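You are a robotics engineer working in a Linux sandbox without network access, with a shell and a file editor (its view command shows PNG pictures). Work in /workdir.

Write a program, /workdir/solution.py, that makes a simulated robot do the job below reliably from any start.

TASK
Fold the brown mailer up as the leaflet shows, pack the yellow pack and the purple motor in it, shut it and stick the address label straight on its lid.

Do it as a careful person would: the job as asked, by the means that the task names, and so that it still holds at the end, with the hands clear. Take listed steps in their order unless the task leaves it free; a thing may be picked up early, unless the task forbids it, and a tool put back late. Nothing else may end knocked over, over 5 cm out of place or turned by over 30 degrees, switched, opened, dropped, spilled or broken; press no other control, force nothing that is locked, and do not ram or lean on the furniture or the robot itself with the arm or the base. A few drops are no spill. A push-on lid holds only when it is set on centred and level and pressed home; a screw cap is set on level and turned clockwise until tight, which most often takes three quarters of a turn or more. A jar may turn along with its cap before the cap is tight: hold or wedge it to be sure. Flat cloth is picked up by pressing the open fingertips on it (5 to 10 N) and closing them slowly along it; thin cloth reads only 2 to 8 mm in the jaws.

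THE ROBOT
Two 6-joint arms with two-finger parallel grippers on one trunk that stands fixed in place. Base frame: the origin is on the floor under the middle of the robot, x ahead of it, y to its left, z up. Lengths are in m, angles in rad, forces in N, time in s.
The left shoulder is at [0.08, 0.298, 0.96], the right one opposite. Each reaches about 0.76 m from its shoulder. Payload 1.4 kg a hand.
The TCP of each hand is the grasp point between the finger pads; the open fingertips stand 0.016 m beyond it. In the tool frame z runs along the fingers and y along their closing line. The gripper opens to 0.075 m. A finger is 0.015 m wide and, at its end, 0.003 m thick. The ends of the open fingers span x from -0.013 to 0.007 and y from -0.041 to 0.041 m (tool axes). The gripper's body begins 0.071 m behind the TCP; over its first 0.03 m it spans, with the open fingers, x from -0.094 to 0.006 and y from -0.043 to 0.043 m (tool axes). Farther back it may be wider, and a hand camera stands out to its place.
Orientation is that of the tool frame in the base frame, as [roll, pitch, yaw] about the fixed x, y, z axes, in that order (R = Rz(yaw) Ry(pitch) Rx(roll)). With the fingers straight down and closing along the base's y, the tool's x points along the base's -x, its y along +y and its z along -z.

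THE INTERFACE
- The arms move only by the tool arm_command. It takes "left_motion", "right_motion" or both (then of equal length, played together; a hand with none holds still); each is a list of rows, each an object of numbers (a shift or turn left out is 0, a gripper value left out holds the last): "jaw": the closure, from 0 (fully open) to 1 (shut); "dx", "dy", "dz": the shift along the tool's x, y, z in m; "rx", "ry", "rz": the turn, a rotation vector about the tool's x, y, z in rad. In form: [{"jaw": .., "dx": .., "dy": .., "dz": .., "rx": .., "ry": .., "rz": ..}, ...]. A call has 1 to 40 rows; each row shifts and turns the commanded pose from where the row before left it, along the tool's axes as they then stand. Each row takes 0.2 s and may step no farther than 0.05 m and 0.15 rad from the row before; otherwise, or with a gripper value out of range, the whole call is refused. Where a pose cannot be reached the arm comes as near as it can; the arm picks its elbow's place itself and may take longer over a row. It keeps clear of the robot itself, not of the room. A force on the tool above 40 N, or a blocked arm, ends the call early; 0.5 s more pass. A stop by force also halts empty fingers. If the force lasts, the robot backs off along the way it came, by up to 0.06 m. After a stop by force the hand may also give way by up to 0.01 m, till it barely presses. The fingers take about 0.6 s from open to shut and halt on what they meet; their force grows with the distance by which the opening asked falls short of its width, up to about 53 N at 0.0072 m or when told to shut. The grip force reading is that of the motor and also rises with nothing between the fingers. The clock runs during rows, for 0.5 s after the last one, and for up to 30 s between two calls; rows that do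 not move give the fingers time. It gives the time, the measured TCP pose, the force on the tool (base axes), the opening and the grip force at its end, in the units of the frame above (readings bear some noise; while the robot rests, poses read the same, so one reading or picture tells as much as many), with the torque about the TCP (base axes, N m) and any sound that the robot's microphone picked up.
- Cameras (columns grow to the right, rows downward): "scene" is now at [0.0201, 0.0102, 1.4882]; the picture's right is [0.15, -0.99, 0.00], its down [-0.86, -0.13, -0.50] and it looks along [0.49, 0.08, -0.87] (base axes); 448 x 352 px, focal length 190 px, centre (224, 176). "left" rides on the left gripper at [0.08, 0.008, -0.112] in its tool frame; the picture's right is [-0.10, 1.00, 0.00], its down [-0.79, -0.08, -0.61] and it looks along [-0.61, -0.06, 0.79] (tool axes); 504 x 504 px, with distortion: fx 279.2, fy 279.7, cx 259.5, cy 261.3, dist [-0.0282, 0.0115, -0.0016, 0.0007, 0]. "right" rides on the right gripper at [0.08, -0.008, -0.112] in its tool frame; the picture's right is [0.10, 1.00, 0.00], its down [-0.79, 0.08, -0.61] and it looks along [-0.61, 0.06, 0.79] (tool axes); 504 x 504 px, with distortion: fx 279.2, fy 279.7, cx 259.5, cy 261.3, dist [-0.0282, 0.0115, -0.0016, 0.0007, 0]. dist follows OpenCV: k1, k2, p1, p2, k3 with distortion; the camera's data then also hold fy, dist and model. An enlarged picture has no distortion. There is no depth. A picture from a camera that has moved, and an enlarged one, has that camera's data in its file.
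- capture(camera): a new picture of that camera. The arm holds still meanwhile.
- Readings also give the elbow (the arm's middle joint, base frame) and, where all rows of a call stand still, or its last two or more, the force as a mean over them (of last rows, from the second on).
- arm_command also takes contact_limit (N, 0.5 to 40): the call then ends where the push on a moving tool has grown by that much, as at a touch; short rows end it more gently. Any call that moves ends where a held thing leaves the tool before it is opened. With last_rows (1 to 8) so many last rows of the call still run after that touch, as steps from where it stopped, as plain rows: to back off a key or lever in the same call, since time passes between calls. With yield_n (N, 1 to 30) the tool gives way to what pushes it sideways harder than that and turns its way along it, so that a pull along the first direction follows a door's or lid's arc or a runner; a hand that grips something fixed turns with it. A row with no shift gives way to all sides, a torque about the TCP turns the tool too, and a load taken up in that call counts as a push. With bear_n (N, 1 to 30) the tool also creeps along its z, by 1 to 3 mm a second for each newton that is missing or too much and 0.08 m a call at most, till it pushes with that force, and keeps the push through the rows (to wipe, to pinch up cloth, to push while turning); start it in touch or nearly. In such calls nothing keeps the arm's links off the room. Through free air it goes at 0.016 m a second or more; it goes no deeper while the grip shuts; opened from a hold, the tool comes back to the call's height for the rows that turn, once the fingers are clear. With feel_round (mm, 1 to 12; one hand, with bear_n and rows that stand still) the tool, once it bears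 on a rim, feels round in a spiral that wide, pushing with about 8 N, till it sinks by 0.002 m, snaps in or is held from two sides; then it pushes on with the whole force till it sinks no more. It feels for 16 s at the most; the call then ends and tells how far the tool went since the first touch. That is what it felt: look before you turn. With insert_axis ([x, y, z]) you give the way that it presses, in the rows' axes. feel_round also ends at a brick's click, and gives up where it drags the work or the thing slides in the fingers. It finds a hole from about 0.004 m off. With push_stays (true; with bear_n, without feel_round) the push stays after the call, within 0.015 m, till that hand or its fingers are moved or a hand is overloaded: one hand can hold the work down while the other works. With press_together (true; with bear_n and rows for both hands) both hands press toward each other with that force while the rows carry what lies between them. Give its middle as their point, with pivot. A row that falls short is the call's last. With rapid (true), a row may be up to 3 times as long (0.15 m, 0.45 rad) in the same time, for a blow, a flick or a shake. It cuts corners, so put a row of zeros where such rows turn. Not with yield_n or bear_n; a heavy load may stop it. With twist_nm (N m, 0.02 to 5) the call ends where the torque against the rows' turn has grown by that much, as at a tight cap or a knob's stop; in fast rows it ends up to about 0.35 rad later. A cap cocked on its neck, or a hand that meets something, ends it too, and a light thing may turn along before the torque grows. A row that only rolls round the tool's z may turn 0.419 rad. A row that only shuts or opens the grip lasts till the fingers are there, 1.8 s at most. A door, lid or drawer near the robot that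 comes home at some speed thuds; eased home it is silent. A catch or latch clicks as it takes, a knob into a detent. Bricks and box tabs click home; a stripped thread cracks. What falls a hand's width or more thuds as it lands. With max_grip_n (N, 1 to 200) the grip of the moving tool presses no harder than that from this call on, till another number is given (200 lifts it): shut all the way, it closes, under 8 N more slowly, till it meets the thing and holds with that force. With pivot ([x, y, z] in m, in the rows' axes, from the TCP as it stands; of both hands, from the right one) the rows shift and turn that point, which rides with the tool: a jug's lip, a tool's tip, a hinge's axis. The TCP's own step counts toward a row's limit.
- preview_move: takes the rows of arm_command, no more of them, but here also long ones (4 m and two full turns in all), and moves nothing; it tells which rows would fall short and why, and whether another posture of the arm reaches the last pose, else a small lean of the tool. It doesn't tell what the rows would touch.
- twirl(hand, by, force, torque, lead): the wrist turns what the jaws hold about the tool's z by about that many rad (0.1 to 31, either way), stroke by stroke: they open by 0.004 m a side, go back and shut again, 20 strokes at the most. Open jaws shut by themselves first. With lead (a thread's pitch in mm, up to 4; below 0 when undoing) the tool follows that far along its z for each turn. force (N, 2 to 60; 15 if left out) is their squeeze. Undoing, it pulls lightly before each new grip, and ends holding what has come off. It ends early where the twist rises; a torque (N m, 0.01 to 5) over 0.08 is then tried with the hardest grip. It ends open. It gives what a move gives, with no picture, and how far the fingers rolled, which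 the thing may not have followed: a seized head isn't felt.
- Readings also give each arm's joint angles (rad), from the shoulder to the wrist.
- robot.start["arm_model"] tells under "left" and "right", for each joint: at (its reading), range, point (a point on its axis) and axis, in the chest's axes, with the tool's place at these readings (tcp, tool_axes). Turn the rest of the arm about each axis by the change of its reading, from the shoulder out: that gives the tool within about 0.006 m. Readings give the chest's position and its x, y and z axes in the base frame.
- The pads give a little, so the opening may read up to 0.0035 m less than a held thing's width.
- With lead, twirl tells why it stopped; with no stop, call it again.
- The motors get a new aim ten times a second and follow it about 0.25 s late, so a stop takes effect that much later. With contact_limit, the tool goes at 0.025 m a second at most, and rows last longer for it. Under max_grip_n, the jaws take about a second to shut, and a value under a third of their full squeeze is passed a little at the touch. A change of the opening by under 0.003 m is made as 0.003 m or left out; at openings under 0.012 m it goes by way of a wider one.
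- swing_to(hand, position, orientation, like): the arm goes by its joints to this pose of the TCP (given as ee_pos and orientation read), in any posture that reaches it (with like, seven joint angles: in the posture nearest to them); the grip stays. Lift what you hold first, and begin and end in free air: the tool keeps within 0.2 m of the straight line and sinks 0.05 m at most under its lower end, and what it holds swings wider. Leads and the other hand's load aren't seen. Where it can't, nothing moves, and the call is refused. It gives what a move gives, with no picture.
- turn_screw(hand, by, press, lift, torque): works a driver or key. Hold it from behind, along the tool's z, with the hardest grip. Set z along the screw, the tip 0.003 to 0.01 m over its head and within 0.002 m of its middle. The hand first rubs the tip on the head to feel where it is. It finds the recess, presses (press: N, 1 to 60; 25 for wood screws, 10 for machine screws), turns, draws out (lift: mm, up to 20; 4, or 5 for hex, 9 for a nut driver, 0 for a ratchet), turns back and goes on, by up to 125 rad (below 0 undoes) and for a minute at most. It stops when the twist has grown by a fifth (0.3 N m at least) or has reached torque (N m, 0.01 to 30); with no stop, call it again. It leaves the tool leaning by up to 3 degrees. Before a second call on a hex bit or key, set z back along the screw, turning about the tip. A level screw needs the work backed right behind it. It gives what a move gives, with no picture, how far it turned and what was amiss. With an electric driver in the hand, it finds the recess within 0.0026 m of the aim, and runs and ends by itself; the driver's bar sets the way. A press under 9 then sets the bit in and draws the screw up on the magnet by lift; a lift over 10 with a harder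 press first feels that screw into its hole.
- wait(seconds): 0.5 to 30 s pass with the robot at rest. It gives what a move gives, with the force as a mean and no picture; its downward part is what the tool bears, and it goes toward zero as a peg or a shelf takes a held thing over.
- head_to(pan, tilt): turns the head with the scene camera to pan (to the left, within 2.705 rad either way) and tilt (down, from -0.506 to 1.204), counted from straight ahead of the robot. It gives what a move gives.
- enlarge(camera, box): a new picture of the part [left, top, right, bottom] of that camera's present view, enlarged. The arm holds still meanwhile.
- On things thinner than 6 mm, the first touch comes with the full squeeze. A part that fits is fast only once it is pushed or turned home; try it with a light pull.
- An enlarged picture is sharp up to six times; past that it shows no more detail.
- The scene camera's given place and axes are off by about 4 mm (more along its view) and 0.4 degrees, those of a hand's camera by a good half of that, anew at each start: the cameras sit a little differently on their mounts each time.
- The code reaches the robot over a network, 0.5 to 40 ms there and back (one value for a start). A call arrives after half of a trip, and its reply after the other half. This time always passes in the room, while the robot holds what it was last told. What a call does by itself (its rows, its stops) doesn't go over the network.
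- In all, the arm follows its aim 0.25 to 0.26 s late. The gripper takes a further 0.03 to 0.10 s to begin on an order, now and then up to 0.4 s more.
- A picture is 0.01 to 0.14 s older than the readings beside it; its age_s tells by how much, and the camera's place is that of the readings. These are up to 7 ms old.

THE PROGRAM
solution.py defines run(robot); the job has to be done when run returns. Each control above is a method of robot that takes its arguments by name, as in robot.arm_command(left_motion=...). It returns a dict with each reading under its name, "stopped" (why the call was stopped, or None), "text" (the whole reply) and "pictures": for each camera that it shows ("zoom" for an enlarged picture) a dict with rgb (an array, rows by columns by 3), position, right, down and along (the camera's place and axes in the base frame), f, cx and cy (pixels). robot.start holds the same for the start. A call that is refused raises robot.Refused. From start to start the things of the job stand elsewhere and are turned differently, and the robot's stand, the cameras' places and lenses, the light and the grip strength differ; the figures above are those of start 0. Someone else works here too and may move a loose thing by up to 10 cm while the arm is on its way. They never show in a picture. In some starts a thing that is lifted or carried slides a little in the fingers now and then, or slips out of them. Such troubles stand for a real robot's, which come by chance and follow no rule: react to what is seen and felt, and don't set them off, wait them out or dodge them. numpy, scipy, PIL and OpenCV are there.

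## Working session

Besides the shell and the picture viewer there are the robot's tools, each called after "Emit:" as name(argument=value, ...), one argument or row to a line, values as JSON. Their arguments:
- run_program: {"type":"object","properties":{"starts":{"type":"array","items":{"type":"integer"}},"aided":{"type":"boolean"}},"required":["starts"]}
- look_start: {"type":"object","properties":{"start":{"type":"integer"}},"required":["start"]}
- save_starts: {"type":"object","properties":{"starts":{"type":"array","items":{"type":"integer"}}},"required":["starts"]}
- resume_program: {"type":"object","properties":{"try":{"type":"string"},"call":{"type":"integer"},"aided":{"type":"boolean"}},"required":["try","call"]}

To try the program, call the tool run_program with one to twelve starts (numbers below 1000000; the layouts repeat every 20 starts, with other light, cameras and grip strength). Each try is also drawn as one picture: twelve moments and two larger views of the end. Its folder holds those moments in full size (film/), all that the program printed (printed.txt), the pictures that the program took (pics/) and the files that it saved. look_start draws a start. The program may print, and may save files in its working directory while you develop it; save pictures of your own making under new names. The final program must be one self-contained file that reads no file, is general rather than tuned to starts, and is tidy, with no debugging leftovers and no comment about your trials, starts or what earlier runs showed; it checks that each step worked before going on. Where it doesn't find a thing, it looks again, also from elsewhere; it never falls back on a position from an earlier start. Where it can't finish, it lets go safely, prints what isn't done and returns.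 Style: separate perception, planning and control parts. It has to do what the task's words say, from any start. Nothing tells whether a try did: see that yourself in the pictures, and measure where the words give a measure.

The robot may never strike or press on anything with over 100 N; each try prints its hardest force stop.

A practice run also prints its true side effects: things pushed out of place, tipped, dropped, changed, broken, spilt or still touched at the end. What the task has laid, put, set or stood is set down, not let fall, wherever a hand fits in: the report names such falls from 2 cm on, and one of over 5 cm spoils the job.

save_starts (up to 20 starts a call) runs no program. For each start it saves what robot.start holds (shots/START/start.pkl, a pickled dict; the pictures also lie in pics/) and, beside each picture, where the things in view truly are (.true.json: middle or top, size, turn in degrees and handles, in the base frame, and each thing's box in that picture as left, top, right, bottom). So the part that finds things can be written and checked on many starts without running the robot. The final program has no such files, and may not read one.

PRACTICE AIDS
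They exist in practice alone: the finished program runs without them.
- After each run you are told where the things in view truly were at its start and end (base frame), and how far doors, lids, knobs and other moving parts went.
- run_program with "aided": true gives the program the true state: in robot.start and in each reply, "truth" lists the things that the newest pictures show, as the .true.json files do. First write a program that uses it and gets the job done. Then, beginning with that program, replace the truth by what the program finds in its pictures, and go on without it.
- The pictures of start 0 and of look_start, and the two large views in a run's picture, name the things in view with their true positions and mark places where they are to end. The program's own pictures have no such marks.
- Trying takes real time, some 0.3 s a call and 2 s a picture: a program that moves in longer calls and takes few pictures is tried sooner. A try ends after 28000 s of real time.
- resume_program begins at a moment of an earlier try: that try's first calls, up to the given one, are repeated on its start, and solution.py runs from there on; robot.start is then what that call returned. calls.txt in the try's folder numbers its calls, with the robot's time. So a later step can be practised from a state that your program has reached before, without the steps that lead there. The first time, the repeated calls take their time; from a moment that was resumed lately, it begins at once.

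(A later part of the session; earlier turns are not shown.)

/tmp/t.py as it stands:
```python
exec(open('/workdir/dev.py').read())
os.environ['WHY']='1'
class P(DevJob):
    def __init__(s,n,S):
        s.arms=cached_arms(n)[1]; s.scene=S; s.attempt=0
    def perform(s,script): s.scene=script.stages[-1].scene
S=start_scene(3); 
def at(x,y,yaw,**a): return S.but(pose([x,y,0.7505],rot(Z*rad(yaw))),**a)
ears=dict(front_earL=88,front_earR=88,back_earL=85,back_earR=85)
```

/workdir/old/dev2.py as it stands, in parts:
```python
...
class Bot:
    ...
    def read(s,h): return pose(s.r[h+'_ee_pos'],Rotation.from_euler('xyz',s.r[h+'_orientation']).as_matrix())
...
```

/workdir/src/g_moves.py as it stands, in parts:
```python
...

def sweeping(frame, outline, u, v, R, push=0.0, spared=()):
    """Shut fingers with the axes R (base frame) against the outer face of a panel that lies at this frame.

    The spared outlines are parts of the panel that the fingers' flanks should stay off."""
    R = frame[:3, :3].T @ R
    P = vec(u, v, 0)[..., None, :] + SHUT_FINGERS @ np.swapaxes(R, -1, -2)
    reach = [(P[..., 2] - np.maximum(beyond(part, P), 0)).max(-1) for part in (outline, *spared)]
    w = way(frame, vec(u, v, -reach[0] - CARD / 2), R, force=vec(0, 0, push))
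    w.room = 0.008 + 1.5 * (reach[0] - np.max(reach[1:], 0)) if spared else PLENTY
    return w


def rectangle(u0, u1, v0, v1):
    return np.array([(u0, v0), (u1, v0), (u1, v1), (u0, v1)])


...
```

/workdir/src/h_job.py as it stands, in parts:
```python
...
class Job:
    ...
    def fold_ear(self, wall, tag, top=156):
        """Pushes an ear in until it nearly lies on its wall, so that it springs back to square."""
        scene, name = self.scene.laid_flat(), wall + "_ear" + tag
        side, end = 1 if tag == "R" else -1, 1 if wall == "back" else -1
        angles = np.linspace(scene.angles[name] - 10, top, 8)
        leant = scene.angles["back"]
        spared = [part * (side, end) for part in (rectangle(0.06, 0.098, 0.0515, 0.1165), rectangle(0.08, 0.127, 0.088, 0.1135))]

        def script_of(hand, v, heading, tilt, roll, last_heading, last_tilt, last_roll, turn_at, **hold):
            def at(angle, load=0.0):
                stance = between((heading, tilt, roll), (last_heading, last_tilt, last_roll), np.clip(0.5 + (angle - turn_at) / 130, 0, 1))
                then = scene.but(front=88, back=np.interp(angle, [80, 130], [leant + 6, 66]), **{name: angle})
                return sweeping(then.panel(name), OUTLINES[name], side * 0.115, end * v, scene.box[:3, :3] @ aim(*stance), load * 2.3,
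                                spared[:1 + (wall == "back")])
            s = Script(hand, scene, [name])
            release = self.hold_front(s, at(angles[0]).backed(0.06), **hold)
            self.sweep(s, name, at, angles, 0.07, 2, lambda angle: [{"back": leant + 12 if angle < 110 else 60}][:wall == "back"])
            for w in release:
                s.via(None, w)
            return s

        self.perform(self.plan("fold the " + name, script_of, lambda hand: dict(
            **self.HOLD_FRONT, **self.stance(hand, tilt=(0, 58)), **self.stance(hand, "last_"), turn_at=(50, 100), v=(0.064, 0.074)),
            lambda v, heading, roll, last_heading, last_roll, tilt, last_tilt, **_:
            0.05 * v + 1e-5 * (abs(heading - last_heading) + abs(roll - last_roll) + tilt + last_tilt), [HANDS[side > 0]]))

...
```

```bash
cd /workdir && cat > /tmp/t1.py <<'E'
exec(open('/tmp/t.py').read())
import sys,functools
del os.environ['WHY']
choose=functools.partial(choose,rounds=45)
t=sys.argv[1]
for x,y,yaw in ((0.415,-0.01,-92),(0.45,0.03,-90),(0.45,0.17,-90)):
  for seed in (0,1):
        j=P(3,at(x,y,yaw,back=68,front=85,back_earL=-17,back_earR=-17)); j.attempt=seed; j.scene.blocks={}
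        if seed and y==0.03: os.environ['WHY']='1'
        else: os.environ.pop('WHY',0)
        try: j.fold_ear('back',t)
        except Trouble: pass
E
export OMP_NUM_THREADS=1; (python3 /tmp/t1.py L > /tmp/a.txt & python3 /tmp/t1.py R > /tmp/b.txt; wait); cat /tmp/a.txt /tmp/b.txt | cut -c1-230 | sed 's/plan fold the //'
```

```text
back_earL left hold_u=0.0325 hold_skew=22.6 hold_flip=-0.808 heading=13.8 tilt=40.6 roll=-46.3 last_heading=53.7 last_tilt=46.3 last_roll=-53.1 turn_at=98.2 v=0.0714 room 8 cost 15 10.7s
back_earL left hold_u=0.0345 hold_skew=21.2 hold_flip=-0.0378 heading=12.2 tilt=41.8 roll=-52.3 last_heading=25 last_tilt=43.2 last_roll=-4.13 turn_at=50 v=0.0712 room 8 cost 12 9.6s
back_earL left hold_u=0.0449 hold_skew=19.9 hold_flip=-1 heading=4.56 tilt=43.3 roll=-58.4 last_heading=26 last_tilt=41.5 last_roll=0.302 turn_at=52.1 v=0.0718 room 8 cost 12 9.5s
back_earL left hold_u=0.041 hold_skew=26.1 hold_flip=-0.952 heading=10.8 tilt=42.6 roll=-53.6 last_heading=26.4 last_tilt=42.2 last_roll=0.302 turn_at=50 v=0.0707 room 8 cost 12 9.8s
    0 l sl0.54/0.54 all25 fl58 tr262 wingL25 | r sl0.60/0.60 all87 fl98 tr171 front_earR87 arms 134/123
    1 l sl0.54/0.54 all25 fl58 tr262 wingL25 | r sl0.72/0.72 all41 fl58 tr168 front_earR41 arms 125/123
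    4 l sl0.56/0.56 all14 fl14 tr265 wingL17 | r sl0.75/0.82 all18 fl59 tr152 front18 arms 81/102
    5 l sl0.56/0.54 all16 fl20 tr227 back_earL16 | r sl0.75/0.82 all18 fl59 tr152 front18 arms 102/102
    6 l sl0.56/0.54 all20 fl20 tr227 wingL20 | r sl0.75/0.82 all18 fl59 tr152 front18 arms 102/102
    7 l sl0.57/0.54 all21 fl22 tr212 back_earL21 | r sl0.75/0.82 all18 fl59 tr152 front18 arms 101/97
    8 l sl0.57/0.54 all17 fl22 tr212 wingL17 | r sl0.75/0.82 all18 fl59 tr152 front18 arms 101/97
    9 l sl0.59/0.55 all23 fl23 tr206 back_earL31 | r sl0.75/0.82 all18 fl59 tr152 front18 arms 93/93
    10 l sl0.59/0.55 all20 fl23 tr206 wingL20 | r sl0.75/0.82 all18 fl59 tr152 front18 arms 93/93
    11 l sl0.57/0.57 all23 fl23 tr206 front_earL32 | r sl0.75/0.82 all18 fl59 tr152 front18 arms 78/76
    12 l sl0.57/0.57 all23 fl23 tr206 wingL25 | r sl0.75/0.82 all18 fl59 tr152 front18 arms 78/76
    13 l sl0.31/0.31 all22 fl25 tr189 front_earL22 | r sl0.75/0.82 all18 fl59 tr152 front18 arms 61/57
    14 l sl0.31/0.31 all22 fl25 tr189 front_earL22 | r sl0.75/0.82 all18 fl59 tr152 front18 arms 61/57
    15 l sl0.17/0.17 all23 fl25 tr187 front_earL23 q[ 0.2  0.7  2.1 -0.2  1.   1.9] | r sl0.75/0.82 all18 fl59 tr152 front18 arms 45/44
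    16 l sl0.17/0.17 all23 fl25 tr187 front_earL23 q[ 0.2  0.7  2.1 -0.2  1.   1.9] | r sl0.75/0.82 all18 fl59 tr152 front18 arms 45/44
    17 l sl0.15/0.14 all19 fl19 tr196 wingL19 q[ 0.2  0.8  2.  -0.2  1.   1.9] | r sl0.75/0.82 all18 fl59 tr152 front18 arms 32/36
    18 l sl0.15/0.14 all19 fl19 tr196 wingL28 q[ 0.2  0.8  2.  -0.2  1.   1.9] | r sl0.75/0.82 all18 fl59 tr152 front18 arms 32/36
    23 l sl0.59/0.59 all75 fl75 tr210 wingL81 | r sl0.75/0.82 all18 fl59 tr152 front18 arms 114/102
back_earL left hold_u=0.0356 hold_skew=22.2 hold_flip=-1 heading=14.5 tilt=41 roll=-50.5 last_heading=20.2 last_tilt=44.4 last_roll=12.9 turn_at=50 v=0.0715 room 8 cost 11 9.5s
back_earL left hold_u=0.0353 hold_skew=22.5 hold_flip=-0.517 heading=16.4 tilt=41 roll=-47.1 last_heading=22.4 last_tilt=43.5 last_roll=12.9 turn_at=55.6 v=0.0723 room 8 cost 12 9.0s
back_earR right hold_u=0.0428 hold_skew=-22.9 hold_flip=0.58 heading=183 tilt=58 roll=-87.1 last_heading=110 last_tilt=48 last_roll=-98.2 turn_at=84.9 v=0.0694 room 8 cost 11 10.1s
back_earR right hold_u=0.0329 hold_skew=-27.9 hold_flip=0.345 heading=186 tilt=54.3 roll=-76.1 last_heading=153 last_tilt=40.1 last_roll=-174 turn_at=72.5 v=0.064 room 8 cost 11 10.1s
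back_earR right hold_u=0.0357 hold_skew=-21.7 hold_flip=0.257 heading=157 tilt=55.3 roll=-118 last_heading=151 last_tilt=48 last_roll=12.5 turn_at=69.5 v=0.0709 room 8 cost 23 10.1s
back_earR right hold_u=0.0372 hold_skew=-19.4 hold_flip=0.573 heading=155 tilt=54 roll=-120 last_heading=131 last_tilt=48 last_roll=-120 turn_at=98.6 v=0.0683 room 8 cost 18 9.5s
    0 r sl0.50/0.50 all40 fl44 tr220 wingR40 | l sl0.54/0.54 all92 fl101 tr172 front_earL92 arms 123/129
    1 r sl0.50/0.50 all40 fl44 tr220 wingR40 | l sl0.66/0.66 all49 fl58 tr167 front_earL49 arms 115/111
    4 r sl0.55/0.55 all9 fl9 tr240 wingR9 | l sl0.69/0.76 all19 fl60 tr154 front19 arms 96/83
    5 r sl0.52/0.49 all17 fl19 tr197 back_earR17 | l sl0.69/0.76 all19 fl60 tr154 front19 arms 96/91
    6 r sl0.52/0.49 all19 fl19 tr197 back_earR23 | l sl0.69/0.76 all19 fl60 tr154 front19 arms 96/91
    7 r sl0.52/0.48 all22 fl26 tr171 back_earR22 | l sl0.69/0.76 all19 fl60 tr154 front19 arms 101/93
    8 r sl0.52/0.48 all26 fl26 tr171 back_earR29 | l sl0.69/0.76 all19 fl60 tr154 front19 arms 101/93
    9 r sl0.59/0.55 all29 fl37 tr152 back_earR29 | l sl0.69/0.76 all19 fl60 tr154 front19 arms 89/84
    10 r sl0.59/0.55 all33 fl37 tr152 wingR33 | l sl0.69/0.76 all19 fl60 tr154 front19 arms 89/84
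    11 r sl0.69/0.67 all39 fl42 tr139 wingR39 | l sl0.69/0.76 all19 fl60 tr154 front19 arms 74/70
    12 r sl0.69/0.67 all29 fl42 tr139 wingR29 | l sl0.69/0.76 all19 fl60 tr154 front19 arms 74/70
    13 r sl0.66/0.67 all28 fl45 tr138 front_earR28 | l sl0.69/0.76 all19 fl60 tr154 front19 arms 67/60
    14 r sl0.66/0.67 all19 fl45 tr138 wingR19 | l sl0.69/0.76 all19 fl60 tr154 front19 arms 67/60
    15 r sl0.70/0.71 all20 fl44 tr146 wingR20 | l sl0.69/0.76 all19 fl60 tr154 front19 arms 49/33
    16 r sl0.70/0.71 all21 fl44 tr146 front_earR21 | l sl0.69/0.76 all19 fl60 tr154 front19 arms 49/33
    17 r sl0.74/0.75 all19 fl39 tr155 wingR19 | l sl0.69/0.76 all19 fl60 tr154 front19 arms 45/32
    18 r sl0.74/0.75 all19 fl39 tr155 front_earR19 | l sl0.69/0.76 all19 fl60 tr154 front19 arms 45/32
    23 r sl0.52/0.52 all85 fl85 tr114 front_earR88 | l sl0.69/0.76 all19 fl60 tr154 front19 arms 96/103
back_earR right hold_u=0.0402 hold_skew=-0.551 hold_flip=-0.149 heading=152 tilt=53.9 roll=-122 last_heading=121 last_tilt=48 last_roll=-108 turn_at=89.5 v=0.0674 room 8 cost 18 9.5s
back_earR right hold_u=0.0479 hold_skew=-16.4 hold_flip=0.345 heading=150 tilt=54.4 roll=-121 last_heading=117 last_tilt=43.2 last_roll=-109 turn_at=82.2 v=0.064 room 8 cost 18 8.8s
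```

```bash
cd /workdir && python3 - <<'E'
s=open('src/g_moves.py').read()
s=s.replace('''def sweeping(frame, outline, u, v, R, push=0.0, spared=()):''','''def sweeping(frame, outline, u, v, R, push=0.0, parts=()):''')
s=s.replace('''    The spared outlines are parts of the panel that the fingers' flanks should stay off."""''','''    Of the parts of the panel, they should touch the first and stay off the others."""''')
s=s.replace("(outline, *spared)]","(outline, *parts)]").replace("w.room = 0.008 + 1.5 * (reach[0] - np.max(reach[1:], 0)) if spared else PLENTY","w.room = 0.009 + 1.5 * (reach[1] - np.max(reach[2:], 0)) if parts else PLENTY")
open('src/g_moves.py','w').write(s)
s=open('src/h_job.py').read()
s=s.replace('''        spared = [part * (side, end) for part in (rectangle(0.06, 0.098, 0.0515, 0.1165), rectangle(0.08, 0.127, 0.088, 0.1135))]
''','''        parts = [part * (side, end) for part in (rectangle(0.105, 0.127, 0.0545, 0.08 if wall == "back" else 0.099),
                                                 rectangle(0.06, 0.095, 0.0515, 0.1165), rectangle(0.08, 0.127, 0.092, 0.105))]
''').replace('''spared[:1 + (wall == "back")])''','''parts[:2 + (wall == "back")])''')
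open('src/h_job.py','w').write(s)
E
sed -i "s/if seed and y==0.03: os.environ/if 0: os.environ/; s/rounds=45/rounds=45 if 0 else 24/" /tmp/t1.py
export OMP_NUM_THREADS=1; (python3 /tmp/t1.py L > /tmp/a.txt & python3 /tmp/t1.py R > /tmp/b.txt; wait); cat /tmp/a.txt /tmp/b.txt | cut -c1-230 | sed 's/plan fold the //'
```

```text
back_earL left hold_u=0.0285 hold_skew=27.4 hold_flip=-0.879 heading=2.49 tilt=42.2 roll=-57 last_heading=29.7 last_tilt=44.9 last_roll=-13.3 turn_at=50 v=0.0727 room 9 cost 10 5.7s
back_earL left hold_u=0.0333 hold_skew=23.5 hold_flip=-0.608 heading=7.99 tilt=41.8 roll=-53.3 last_heading=28.8 last_tilt=44.1 last_roll=-9.86 turn_at=58.6 v=0.0714 room 9 cost 11 5.5s
back_earL left hold_u=0.0516 hold_skew=16.4 hold_flip=-1 heading=2.6 tilt=42 roll=-57.5 last_heading=29 last_tilt=41.2 last_roll=-2.76 turn_at=53.1 v=0.0715 room 9 cost 10 5.4s
back_earL left hold_u=0.0338 hold_skew=26.2 hold_flip=-0.962 heading=6.33 tilt=42 roll=-54.7 last_heading=30.6 last_tilt=42.8 last_roll=-10.1 turn_at=50 v=0.0726 room 9 cost 10 5.3s
back_earL left hold_u=0.036 hold_skew=25.8 hold_flip=-0.298 heading=12.7 tilt=43.6 roll=-52.1 last_heading=27.6 last_tilt=35.7 last_roll=15.2 turn_at=50 v=0.0738 room 9 cost 11 5.1s
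back_earL left hold_u=0.053 hold_skew=23.9 hold_flip=-0.688 heading=11.7 tilt=42.4 roll=-53.6 last_heading=20.2 last_tilt=43.2 last_roll=9.07 turn_at=50.7 v=0.0717 room 9 cost 10 4.8s
back_earR right hold_u=0.0393 hold_skew=-30.6 hold_flip=0.699 heading=174 tilt=42.2 roll=-125 last_heading=148 last_tilt=42.2 last_roll=-169 turn_at=50.2 v=0.0728 room 9 cost 10 5.7s
back_earR right hold_u=0.0319 hold_skew=-24.7 hold_flip=0.414 heading=178 tilt=40.1 roll=-120 last_heading=154 last_tilt=40.5 last_roll=-172 turn_at=50 v=0.0642 room 9 cost 11 5.6s
back_earR right hold_u=0.0361 hold_skew=-30.6 hold_flip=1 heading=164 tilt=51.4 roll=-121 last_heading=147 last_tilt=47.7 last_roll=5.08 turn_at=64.8 v=0.0721 room 8 cost 28 5.7s
back_earR right hold_u=0.0393 hold_skew=-29.9 hold_flip=0.445 heading=171 tilt=42 roll=-129 last_heading=100 last_tilt=48 last_roll=-101 turn_at=88.4 v=0.0704 room 9 cost 14 5.4s
back_earR right hold_u=0.051 hold_skew=-22.8 hold_flip=0.41 heading=153 tilt=56.2 roll=-117 last_heading=180 last_tilt=46.3 last_roll=79.5 turn_at=100 v=0.064 room 3 cost 33 5.5s
back_earR right hold_u=0.0457 hold_skew=-17.2 hold_flip=0.206 heading=173 tilt=41.8 roll=-122 last_heading=153 last_tilt=45.2 last_roll=-153 turn_at=51.4 v=0.0649 room 9 cost 13 5.0s
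```

Emit:
resume_program(
  try="060_start3",
  call=47,
  aided=true,
)

```text
start 3: the program crashed; ended at 157 s after 0 calls; force stops 0; side effects: none; picture: runs/061_start3/film.png
truly, at the start (base frame, m): brown mailer middle [0.415, -0.01, 0.75], turned -90.0 degrees; yellow pack middle [0.58, 0.354, 0.762], turned -41.0 degrees; brown mailer inside top [0.419, -0.01, 0.752], turned -90.0 degrees; purple motor middle [0.569, 0.187, 0.767], turned 68.0 degrees; address label middle [0.418, -0.325, 0.824], turned -90.0 degrees; brown mailer left inner wall middle [0.415, 0.177, 0.75], turned to -0.0 degrees (shut 90.0, open 0.0); brown mailer left wall top middle [0.415, 0.142, 0.75], turned to -0.0 degrees (shut 90.0, open 0.0); brown mailer right front ear middle [0.332, -0.113, 0.75], turned to -0.0 degrees (shut 90.0, open 0.0); brown mailer left front ear middle [0.332, 0.093, 0.75], turned to -0.0 degrees (shut 90.0, open 0.0); brown mailer left outer wall middle [0.415, 0.106, 0.75], turned to -0.0 degrees (shut 90.0, open 0.0); brown mailer right wall top middle [0.415, -0.162, 0.75], turned to -0.0 degrees (shut 90.0, open 0.0); brown mailer right outer wall middle [0.415, -0.126, 0.75], turned to 0.0 degrees (shut 90.0, open 0.0); brown mailer right inner wall middle [0.415, -0.197, 0.75], turned to -0.0 degrees (shut 90.0, open 0.0); brown mailer front wall middle [0.331, -0.01, 0.75], turned to 0.0 degrees (shut 90.0, open 0.0); brown mailer left back ear middle [0.498, 0.093, 0.75], turned to 0.0 degrees (shut 90.0, open 0.0); brown mailer right back ear middle [0.498, -0.113, 0.75], turned to 0.0 degrees (shut 90.0, open 0.0)
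truly, at the end (base frame, m): brown mailer middle [0.415, -0.011, 0.75], turned -91.0 degrees; yellow pack middle [0.58, 0.354, 0.762], turned -41.0 degrees; brown mailer inside top [0.419, -0.011, 0.752], turned -91.0 degrees; purple motor middle [0.569, 0.187, 0.767], turned 68.0 degrees; address label middle [0.418, -0.325, 0.824], turned -90.0 degrees; label feeder middle [0.461, -0.325, 0.786], turned -90.0 degrees; brown mailer right inner wall middle [0.411, -0.197, 0.751], turned to -0.0 degrees (shut 90.0, open 0.0); brown mailer left inner wall middle [0.418, 0.176, 0.75], turned to 0.3 degrees (shut 90.0, open 0.0); brown mailer left front ear middle [0.358, 0.093, 0.781], turned to -1.1 degrees (shut 90.0, open 0.0); brown mailer right front ear middle [0.355, -0.112, 0.781], turned to -1.1 degrees (shut 90.0, open 0.0); brown mailer right wall top middle [0.412, -0.162, 0.751], turned to -0.0 degrees (shut 90.0, open 0.0); brown mailer left wall top middle [0.417, 0.141, 0.751], turned to -0.3 degrees (shut 90.0, open 0.0); brown mailer right lid wing middle [0.464, -0.107, 0.865], turned to 0.7 degrees (shut 90.0, open 0.0); brown mailer left lid wing middle [0.467, 0.084, 0.865], turned to 0.2 degrees (shut 90.0, open 0.0); brown mailer right outer wall middle [0.413, -0.126, 0.751], turned to 0.0 degrees (shut 90.0, open 0.0); brown mailer left outer wall middle [0.417, 0.105, 0.751], turned to 0.0 degrees (shut 90.0, open 0.0)
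truly, parts that move: brown mailer left inner wall turns from 90 (shut) to 0 (open) degrees: -0 at the start, -0 to 0.5 on the way, 0.3 at the end; brown mailer left wall top turns from 90 (shut) to 0 (open) degrees: -0 at the start, -0.3 to 0.4 on the way, -0.3 at the end; brown mailer right front ear turns from 90 (shut) to 0 (open) degrees: -0 at the start, -1.1 to -0 on the way, -1.1 at the end; brown mailer left front ear turns from 90 (shut) to 0 (open) degrees: -0 at the start, -1.1 to -0 on the way, -1.1 at the end; brown mailer left outer wall turns from 90 (shut) to 0 (open) degrees: -0 at the start, -0 to 1.8 on the way, 0 at the end; brown mailer right wall top turns from 90 (shut) to 0 (open) degrees: -0 at the start, -0 to -0 on the way, -0 at the end; brown mailer right outer wall turns from 90 (shut) to 0 (open) degrees: 0 at the start, 0 to 0 on the way, 0 at the end; brown mailer right inner wall turns from 90 (shut) to 0 (open) degrees: -0 at the start, -0 to -0 on the way, -0 at the end
Traceback (most recent call last):
  File "solution.py", line 3, in run
    j=DevJob(robot,3); j.probe=None
  File "<string>", line 74, in __init__
  File "<string>", line 47, in __init__
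IndexError: list index out of range
```

```bash
cd /workdir && cat dev.py && cat solution.py && ls src runs | tail -30 && wc -l src/*.py
```

```text
import pickle,time,os,glob,json
for f in sorted(glob.glob('/workdir/src/[a-z]_*.py')): exec(compile(open(f).read(),f,'exec'))
np.set_printoptions(precision=4,suppress=True,linewidth=200)
deg=np.degrees
def cached_arms(n):
    st=pickle.load(open(f'/workdir/shots/{n}/start.pkl','rb')); A={h:Arm(st,h) for h in HANDS}
    if os.path.exists(f'/workdir/cal{n}.pkl'):
        cal=pickle.load(open(f'/workdir/cal{n}.pkl','rb'))
        for h in HANDS: A[h].set_errors(cal[h])
    return st,A
def from_truth(truth,S=None):
    S=Scene(np.eye(4),{},{},0.7505) if S is None else S.but()
    for t in truth or []:
        nm=t['name']
        if nm=='brown mailer': S.box=pose([t['centre'][0],t['centre'][1],0.7505],rot(Z*rad(t['yaw']))); S.tilt=t['tilt']; S.z=t['centre'][2]; S.box=pose(t['centre'],S.box[:3,:3]@rot(-X*rad(t['tilt']))) if t['tilt']>3 else S.box
        elif nm in('yellow pack','purple motor'): S.blocks[nm.split()[1]]=(pose(t['centre'],rot(Z*rad(t['yaw']))),np.array(t['size']))
        elif nm=='address label' and 'feeder' not in S.blocks: S.blocks['feeder']=(pose([t['centre'][0]+0.031,t['centre'][1],0.787]),np.array([0.142,0.12,0.076]))
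        elif 'now' in t and nm.startswith('brown mailer'):
            w=nm.split()[2:]; sd={'left':'L','right':'R'}.get(w[0],''); n=' '.join(w[1:] if sd else w)
            S.angles[{'front wall':'front','back wall':'back','tuck flap':'tuck','outer wall':'outer','wall top':'top','inner wall':'inner','lid wing':'wing'}.get(n,n).replace(' ','_')+sd]=t['now']
    T={t['name'][13:]:t for t in truth or [] if 'pivot' in t and t['name'].startswith('brown mailer')}; B=inv(S.box)
    def axis_angle(part):
        for sd,sg in (('left',1),('right',-1)):
            if sd+' '+part in T: a=sg*B[:3,:3]@T[sd+' '+part]['axis']; return a
    a=axis_angle('back ear')
    if 'back wall' not in T and a is not None: S.angles['back']=deg(np.arctan2(a[2],a[1]))
    a=axis_angle('front ear')
    if 'front wall' not in T and a is not None: S.angles['front']=deg(np.arctan2(-a[2],a[1]))
    a=axis_angle('lid wing')
    if 'lid' not in T and a is not None: S.angles['lid']=(deg(np.arctan2(a[2],a[1]))-S.angles['back']+90)%360-90
    for sd,sg in (('left',-1),('right',1)):
        tag=sd[0].upper()
        if sd+' outer wall' not in T and sd+' wall top' in T: p=apply(B,T[sd+' wall top']['pivot']); S.angles['outer'+tag]=deg(np.arctan2(p[2],sg*p[0]-0.083))
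    S.seen=set(T)
    return S
def start_scene(n):
    S=None
    for f in glob.glob(f'/workdir/shots/{n}/pics/*.true.json'):
        d=json.load(open(f)); S=from_truth(d if isinstance(d,list) else d.get('things',d),S)
    return S
def fmt(d): return ' '.join('%s=%.3g'%kv for kv in d.items())
class Bot(Hands):
    def __init__(s,robot,n):
        st,A=cached_arms(n); s.cam=st['pictures']['scene']; s.n=0; s.id=n; s.S=start_scene(n); s.keep={}
        Hands.__init__(s,robot,A)
        if robot.start['t']>0:
            f=sorted(glob.glob('/workdir/runs/*/mark_%d_%.2f.pkl'%(n,robot.start['t'])))[-1]; s.commanded,s.bias,s.keep,w,s.n,s.reading,S=pickle.load(open(f,'rb')); s.way={h:Way(*w[h]) for h in w}; s.S=Scene(*S)
    def call(s,c,**a):
        r=Hands.call(s,c,**a); s.n+=1; s.last=r; s.S=from_truth(r.get('truth'),s.S)
        odd=[l for l in r['text'].split('\n') if l and not l.startswith(('t:','left_','right_','chest','head','truth','left joints allow','right joints allow'))]
        if odd and c=='arm_command': print('TEXT',str(odd)[:250])
        return r
    def mark(s,tag=''):
        print('MARK',tag,s.n,'t=%.0f'%s.reading['t']); pickle.dump((s.commanded,s.bias,s.keep,{h:(w.T,w.opening,w.point,w.force) for h,w in s.way.items()},s.n,{k:v for k,v in s.reading.items() if k!='pictures'},(s.S.box,s.S.angles,s.S.blocks,s.S.floor)),open('mark_%d_%.2f.pkl'%(s.id,s.reading['t']),'wb'))
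    def sh(s,h):
        R=rot(Z*yaw_of(s.S.box)); return '%s err%s F%s'%(h[0],np.round(1000*s.miss(h)@R).astype(int).tolist(),np.round(s.reading[h+'_wrist_force']@R).astype(int).tolist())
    def st(s,tag='',only=None,hands=()):
        if 'DRY' in os.environ: return
        A=s.S.angles; B=s.S.box
        print(tag,' '.join('%s=%.0f'%(k.replace('front_ear','fe').replace('back_ear','be'),A[k]) for k in sorted(A) if (any(o==k or (o[-1]=='*' and o[:-1] in k) for o in only.split()) if only else abs(A[k])>1.5)),'| %.0f %.0f %.1f t%s'%(B[0,3]*1000,B[1,3]*1000,deg(yaw_of(B)),getattr(s.S,'tilt','')),*[s.sh(h) for h in hands])
    def zoom(s,P=None,half=0.25):
        P=s.S.box[:3,3]+[0.03,0,0.03] if P is None else P
        p=s.cam; d=np.array(P)-p['position']; z=d@p['along']
        u,v=p['cx']+p['f']*d@p['right']/z,p['cy']+p['f']*d@p['down']/z; w=p['f']*half/z
        p=s.call('enlarge',camera='scene',box=[int(u-w),int(v-w*.785),int(u+w),int(v+w*.785)])['pictures']['zoom']
        pickle.dump((p,{h:s.joints(h) for h in HANDS},{h:s.opening(h) for h in HANDS},s.last.get('truth')),open('z_%03d.pkl'%s.n,'wb'))
        return p
    def cap(s,c):
        p=s.call('capture',camera=c)['pictures'][c]
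        pickle.dump((p,{h:s.joints(h) for h in HANDS},{h:s.opening(h) for h in HANDS},s.last.get('truth')),open('c_%03d_%s.pkl'%(s.n,c),'wb'))
        return p
class DevJob(Job):
    def __init__(s,robot,n):
        b=Bot(robot,n); s.b=b; s.hands=b; s.arms=b.arms; s.scene=b.S; s.attempt=0
    def look(s,*a,**k):
        s.clear_view(); s.b.zoom()
        if 'DRY' not in os.environ: s.scene=s.b.S
        s.b.st('look t=%.0f'%s.b.reading['t']); return s.scene
    def note(s,tag,only=None): s.b.st('%s o%.0f/%.0f'%(tag,1e3*s.b.opening('left'),1e3*s.b.opening('right')),only or s.watch,HANDS)
    watch=None
    def plan(s,*a,**k):
        t=time.time()
        try: r=Job.plan(s,*a,**k)
        except Trouble:
            print('NO PLAN',a[0],s.best[0],fmt(s.best[1]),s.room); s.why(a[1],*s.best); raise
        print('plan',a[0],s.best[0],fmt(s.best[1]),'room %.0f cost %.0f %.1fs'%(1000*s.room,1000*s.cost,time.time()-t)); s.why(a[1],*s.best)
        if s.slow:
            for st in r.stages:
                if st.weighed and st.step and st.pause is None: st.pause=0
        return r
    slow=False
    def attempt_step(s,f,*a,tries=3,**k):
        for n in range(tries):
            try: f(*a,**k); return s.look()
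            except Trouble as e:
                print('TROUBLE',e); s.attempt+=1; s.back_off(); s.look()
        raise Trouble('gave up')
    def back_off(s):
        H=s.hands; W={h:Way(H.pose(h),H.opening(h)+0.025 if H.opening(h)>0.0015 else 0) for h in HANDS}
        H.follow([(W,0.02)]); H.follow([({h:w.backed(0.04) for h,w in W.items() if w.T[2,3]<0.9},0.02)] if any(w.T[2,3]<0.9 for w in W.values()) else [(W,0.02)])
    def why(s,stages_of,hand,values):
        if 'WHY' not in os.environ: return
        for k,st in enumerate(stages_of(hand,**{k:np.array([v]) for k,v in values.items()}).stages):
            if not st.weighed: continue
            o=[];L={}
            for h,w in st.ways.items():
                a=s.arms[h]; q=np.broadcast_to(a.solve(inv(a.foot)@w.T)-a.offset,(1,6)); qc=q+a.lead(q,w.force,w.point); l=Limb(a,q,w.opening); L[h]=(l,Limb(a,qc,w.opening,False))
                pan={n:l.room_to_points(apply(st.scene.panel(n),P))[0]+0.012*(n in st.touched[h]) for n,P in PANEL_POINTS.items() if apply(st.scene.panel(n),P)[:,2].max()>0.755}
                pan.update({n:l.room_to_points(block_points(*b))[0] for n,b in st.scene.blocks.items() if n not in st.touched[h]}); n=min(pan,key=pan.get)
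                o.append('%s sl%.2f/%.2f all%.0f fl%.0f tr%.0f %s%.0f'%(h[0],a.slack(q)[0],a.slack(qc)[0],1e3*st.scene.room(l,st.touched[h])[0],1e3*l.room_to_floor(0.7505)[0],1e3*min(x.room_to_trunk()[0] for x in L[h]),n,1e3*pan[n])+(' q%s'%qc[0].round(1) if min(a.slack(q)[0],a.slack(qc)[0])<0.2 else ''))
            print('   ',k,' | '.join(o),*(['arms %.0f/%.0f'%tuple(1e3*x.room_to_limb(y)[0] for x,y in zip(*L.values()))] if len(L)==2 else []))
if 'DRY' in os.environ: Bot.miss=lambda s,h: np.zeros(3); Job.gripped=lambda *a: None
exec(open('/workdir/dev.py').read())
def run(robot):
    j=DevJob(robot,3); j.probe=None
    j.watch='back front lid ear*'
    j.attempt_step(j.set_back_wall,68)
    for w,t in (('back','L'),('back','R'),('front','L'),('front','R')):
        j.slow=w=='back'
        for k in range(2):
            if j.scene.angles[w+'_ear'+t]<80: j.attempt_step(j.fold_ear,w,t); j.attempt+=1
    j.b.mark(); j.attempt_step(j.set_back_wall,87); j.b.mark()
    j.slow=True; j.watch='back front front_earL back_earL outerL topL innerL'
    j.attempt_step(j.roll_side,'L',tries=1); j.b.mark(); print(j.b.sounds)
043_start3
044_start3
045_start3
046_start3
047_start3
048_start3
049_start3
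050_start3
051_start3
052_start3
053_start3
054_start3
055_start3
056_start3
057_start3
058_start3
059_start3
059_start9
060_start3
061_start3

src:
a_geom.py
b_arm.py
c_box.py
d_clear.py
e_plan.py
f_ctrl.py
g_moves.py
h_job.py
  126 src/a_geom.py
   98 src/b_arm.py
   59 src/c_box.py
  139 src/d_clear.py
  156 src/e_plan.py
  162 src/f_ctrl.py
   72 src/g_moves.py
  384 src/h_job.py
 1196 total
```

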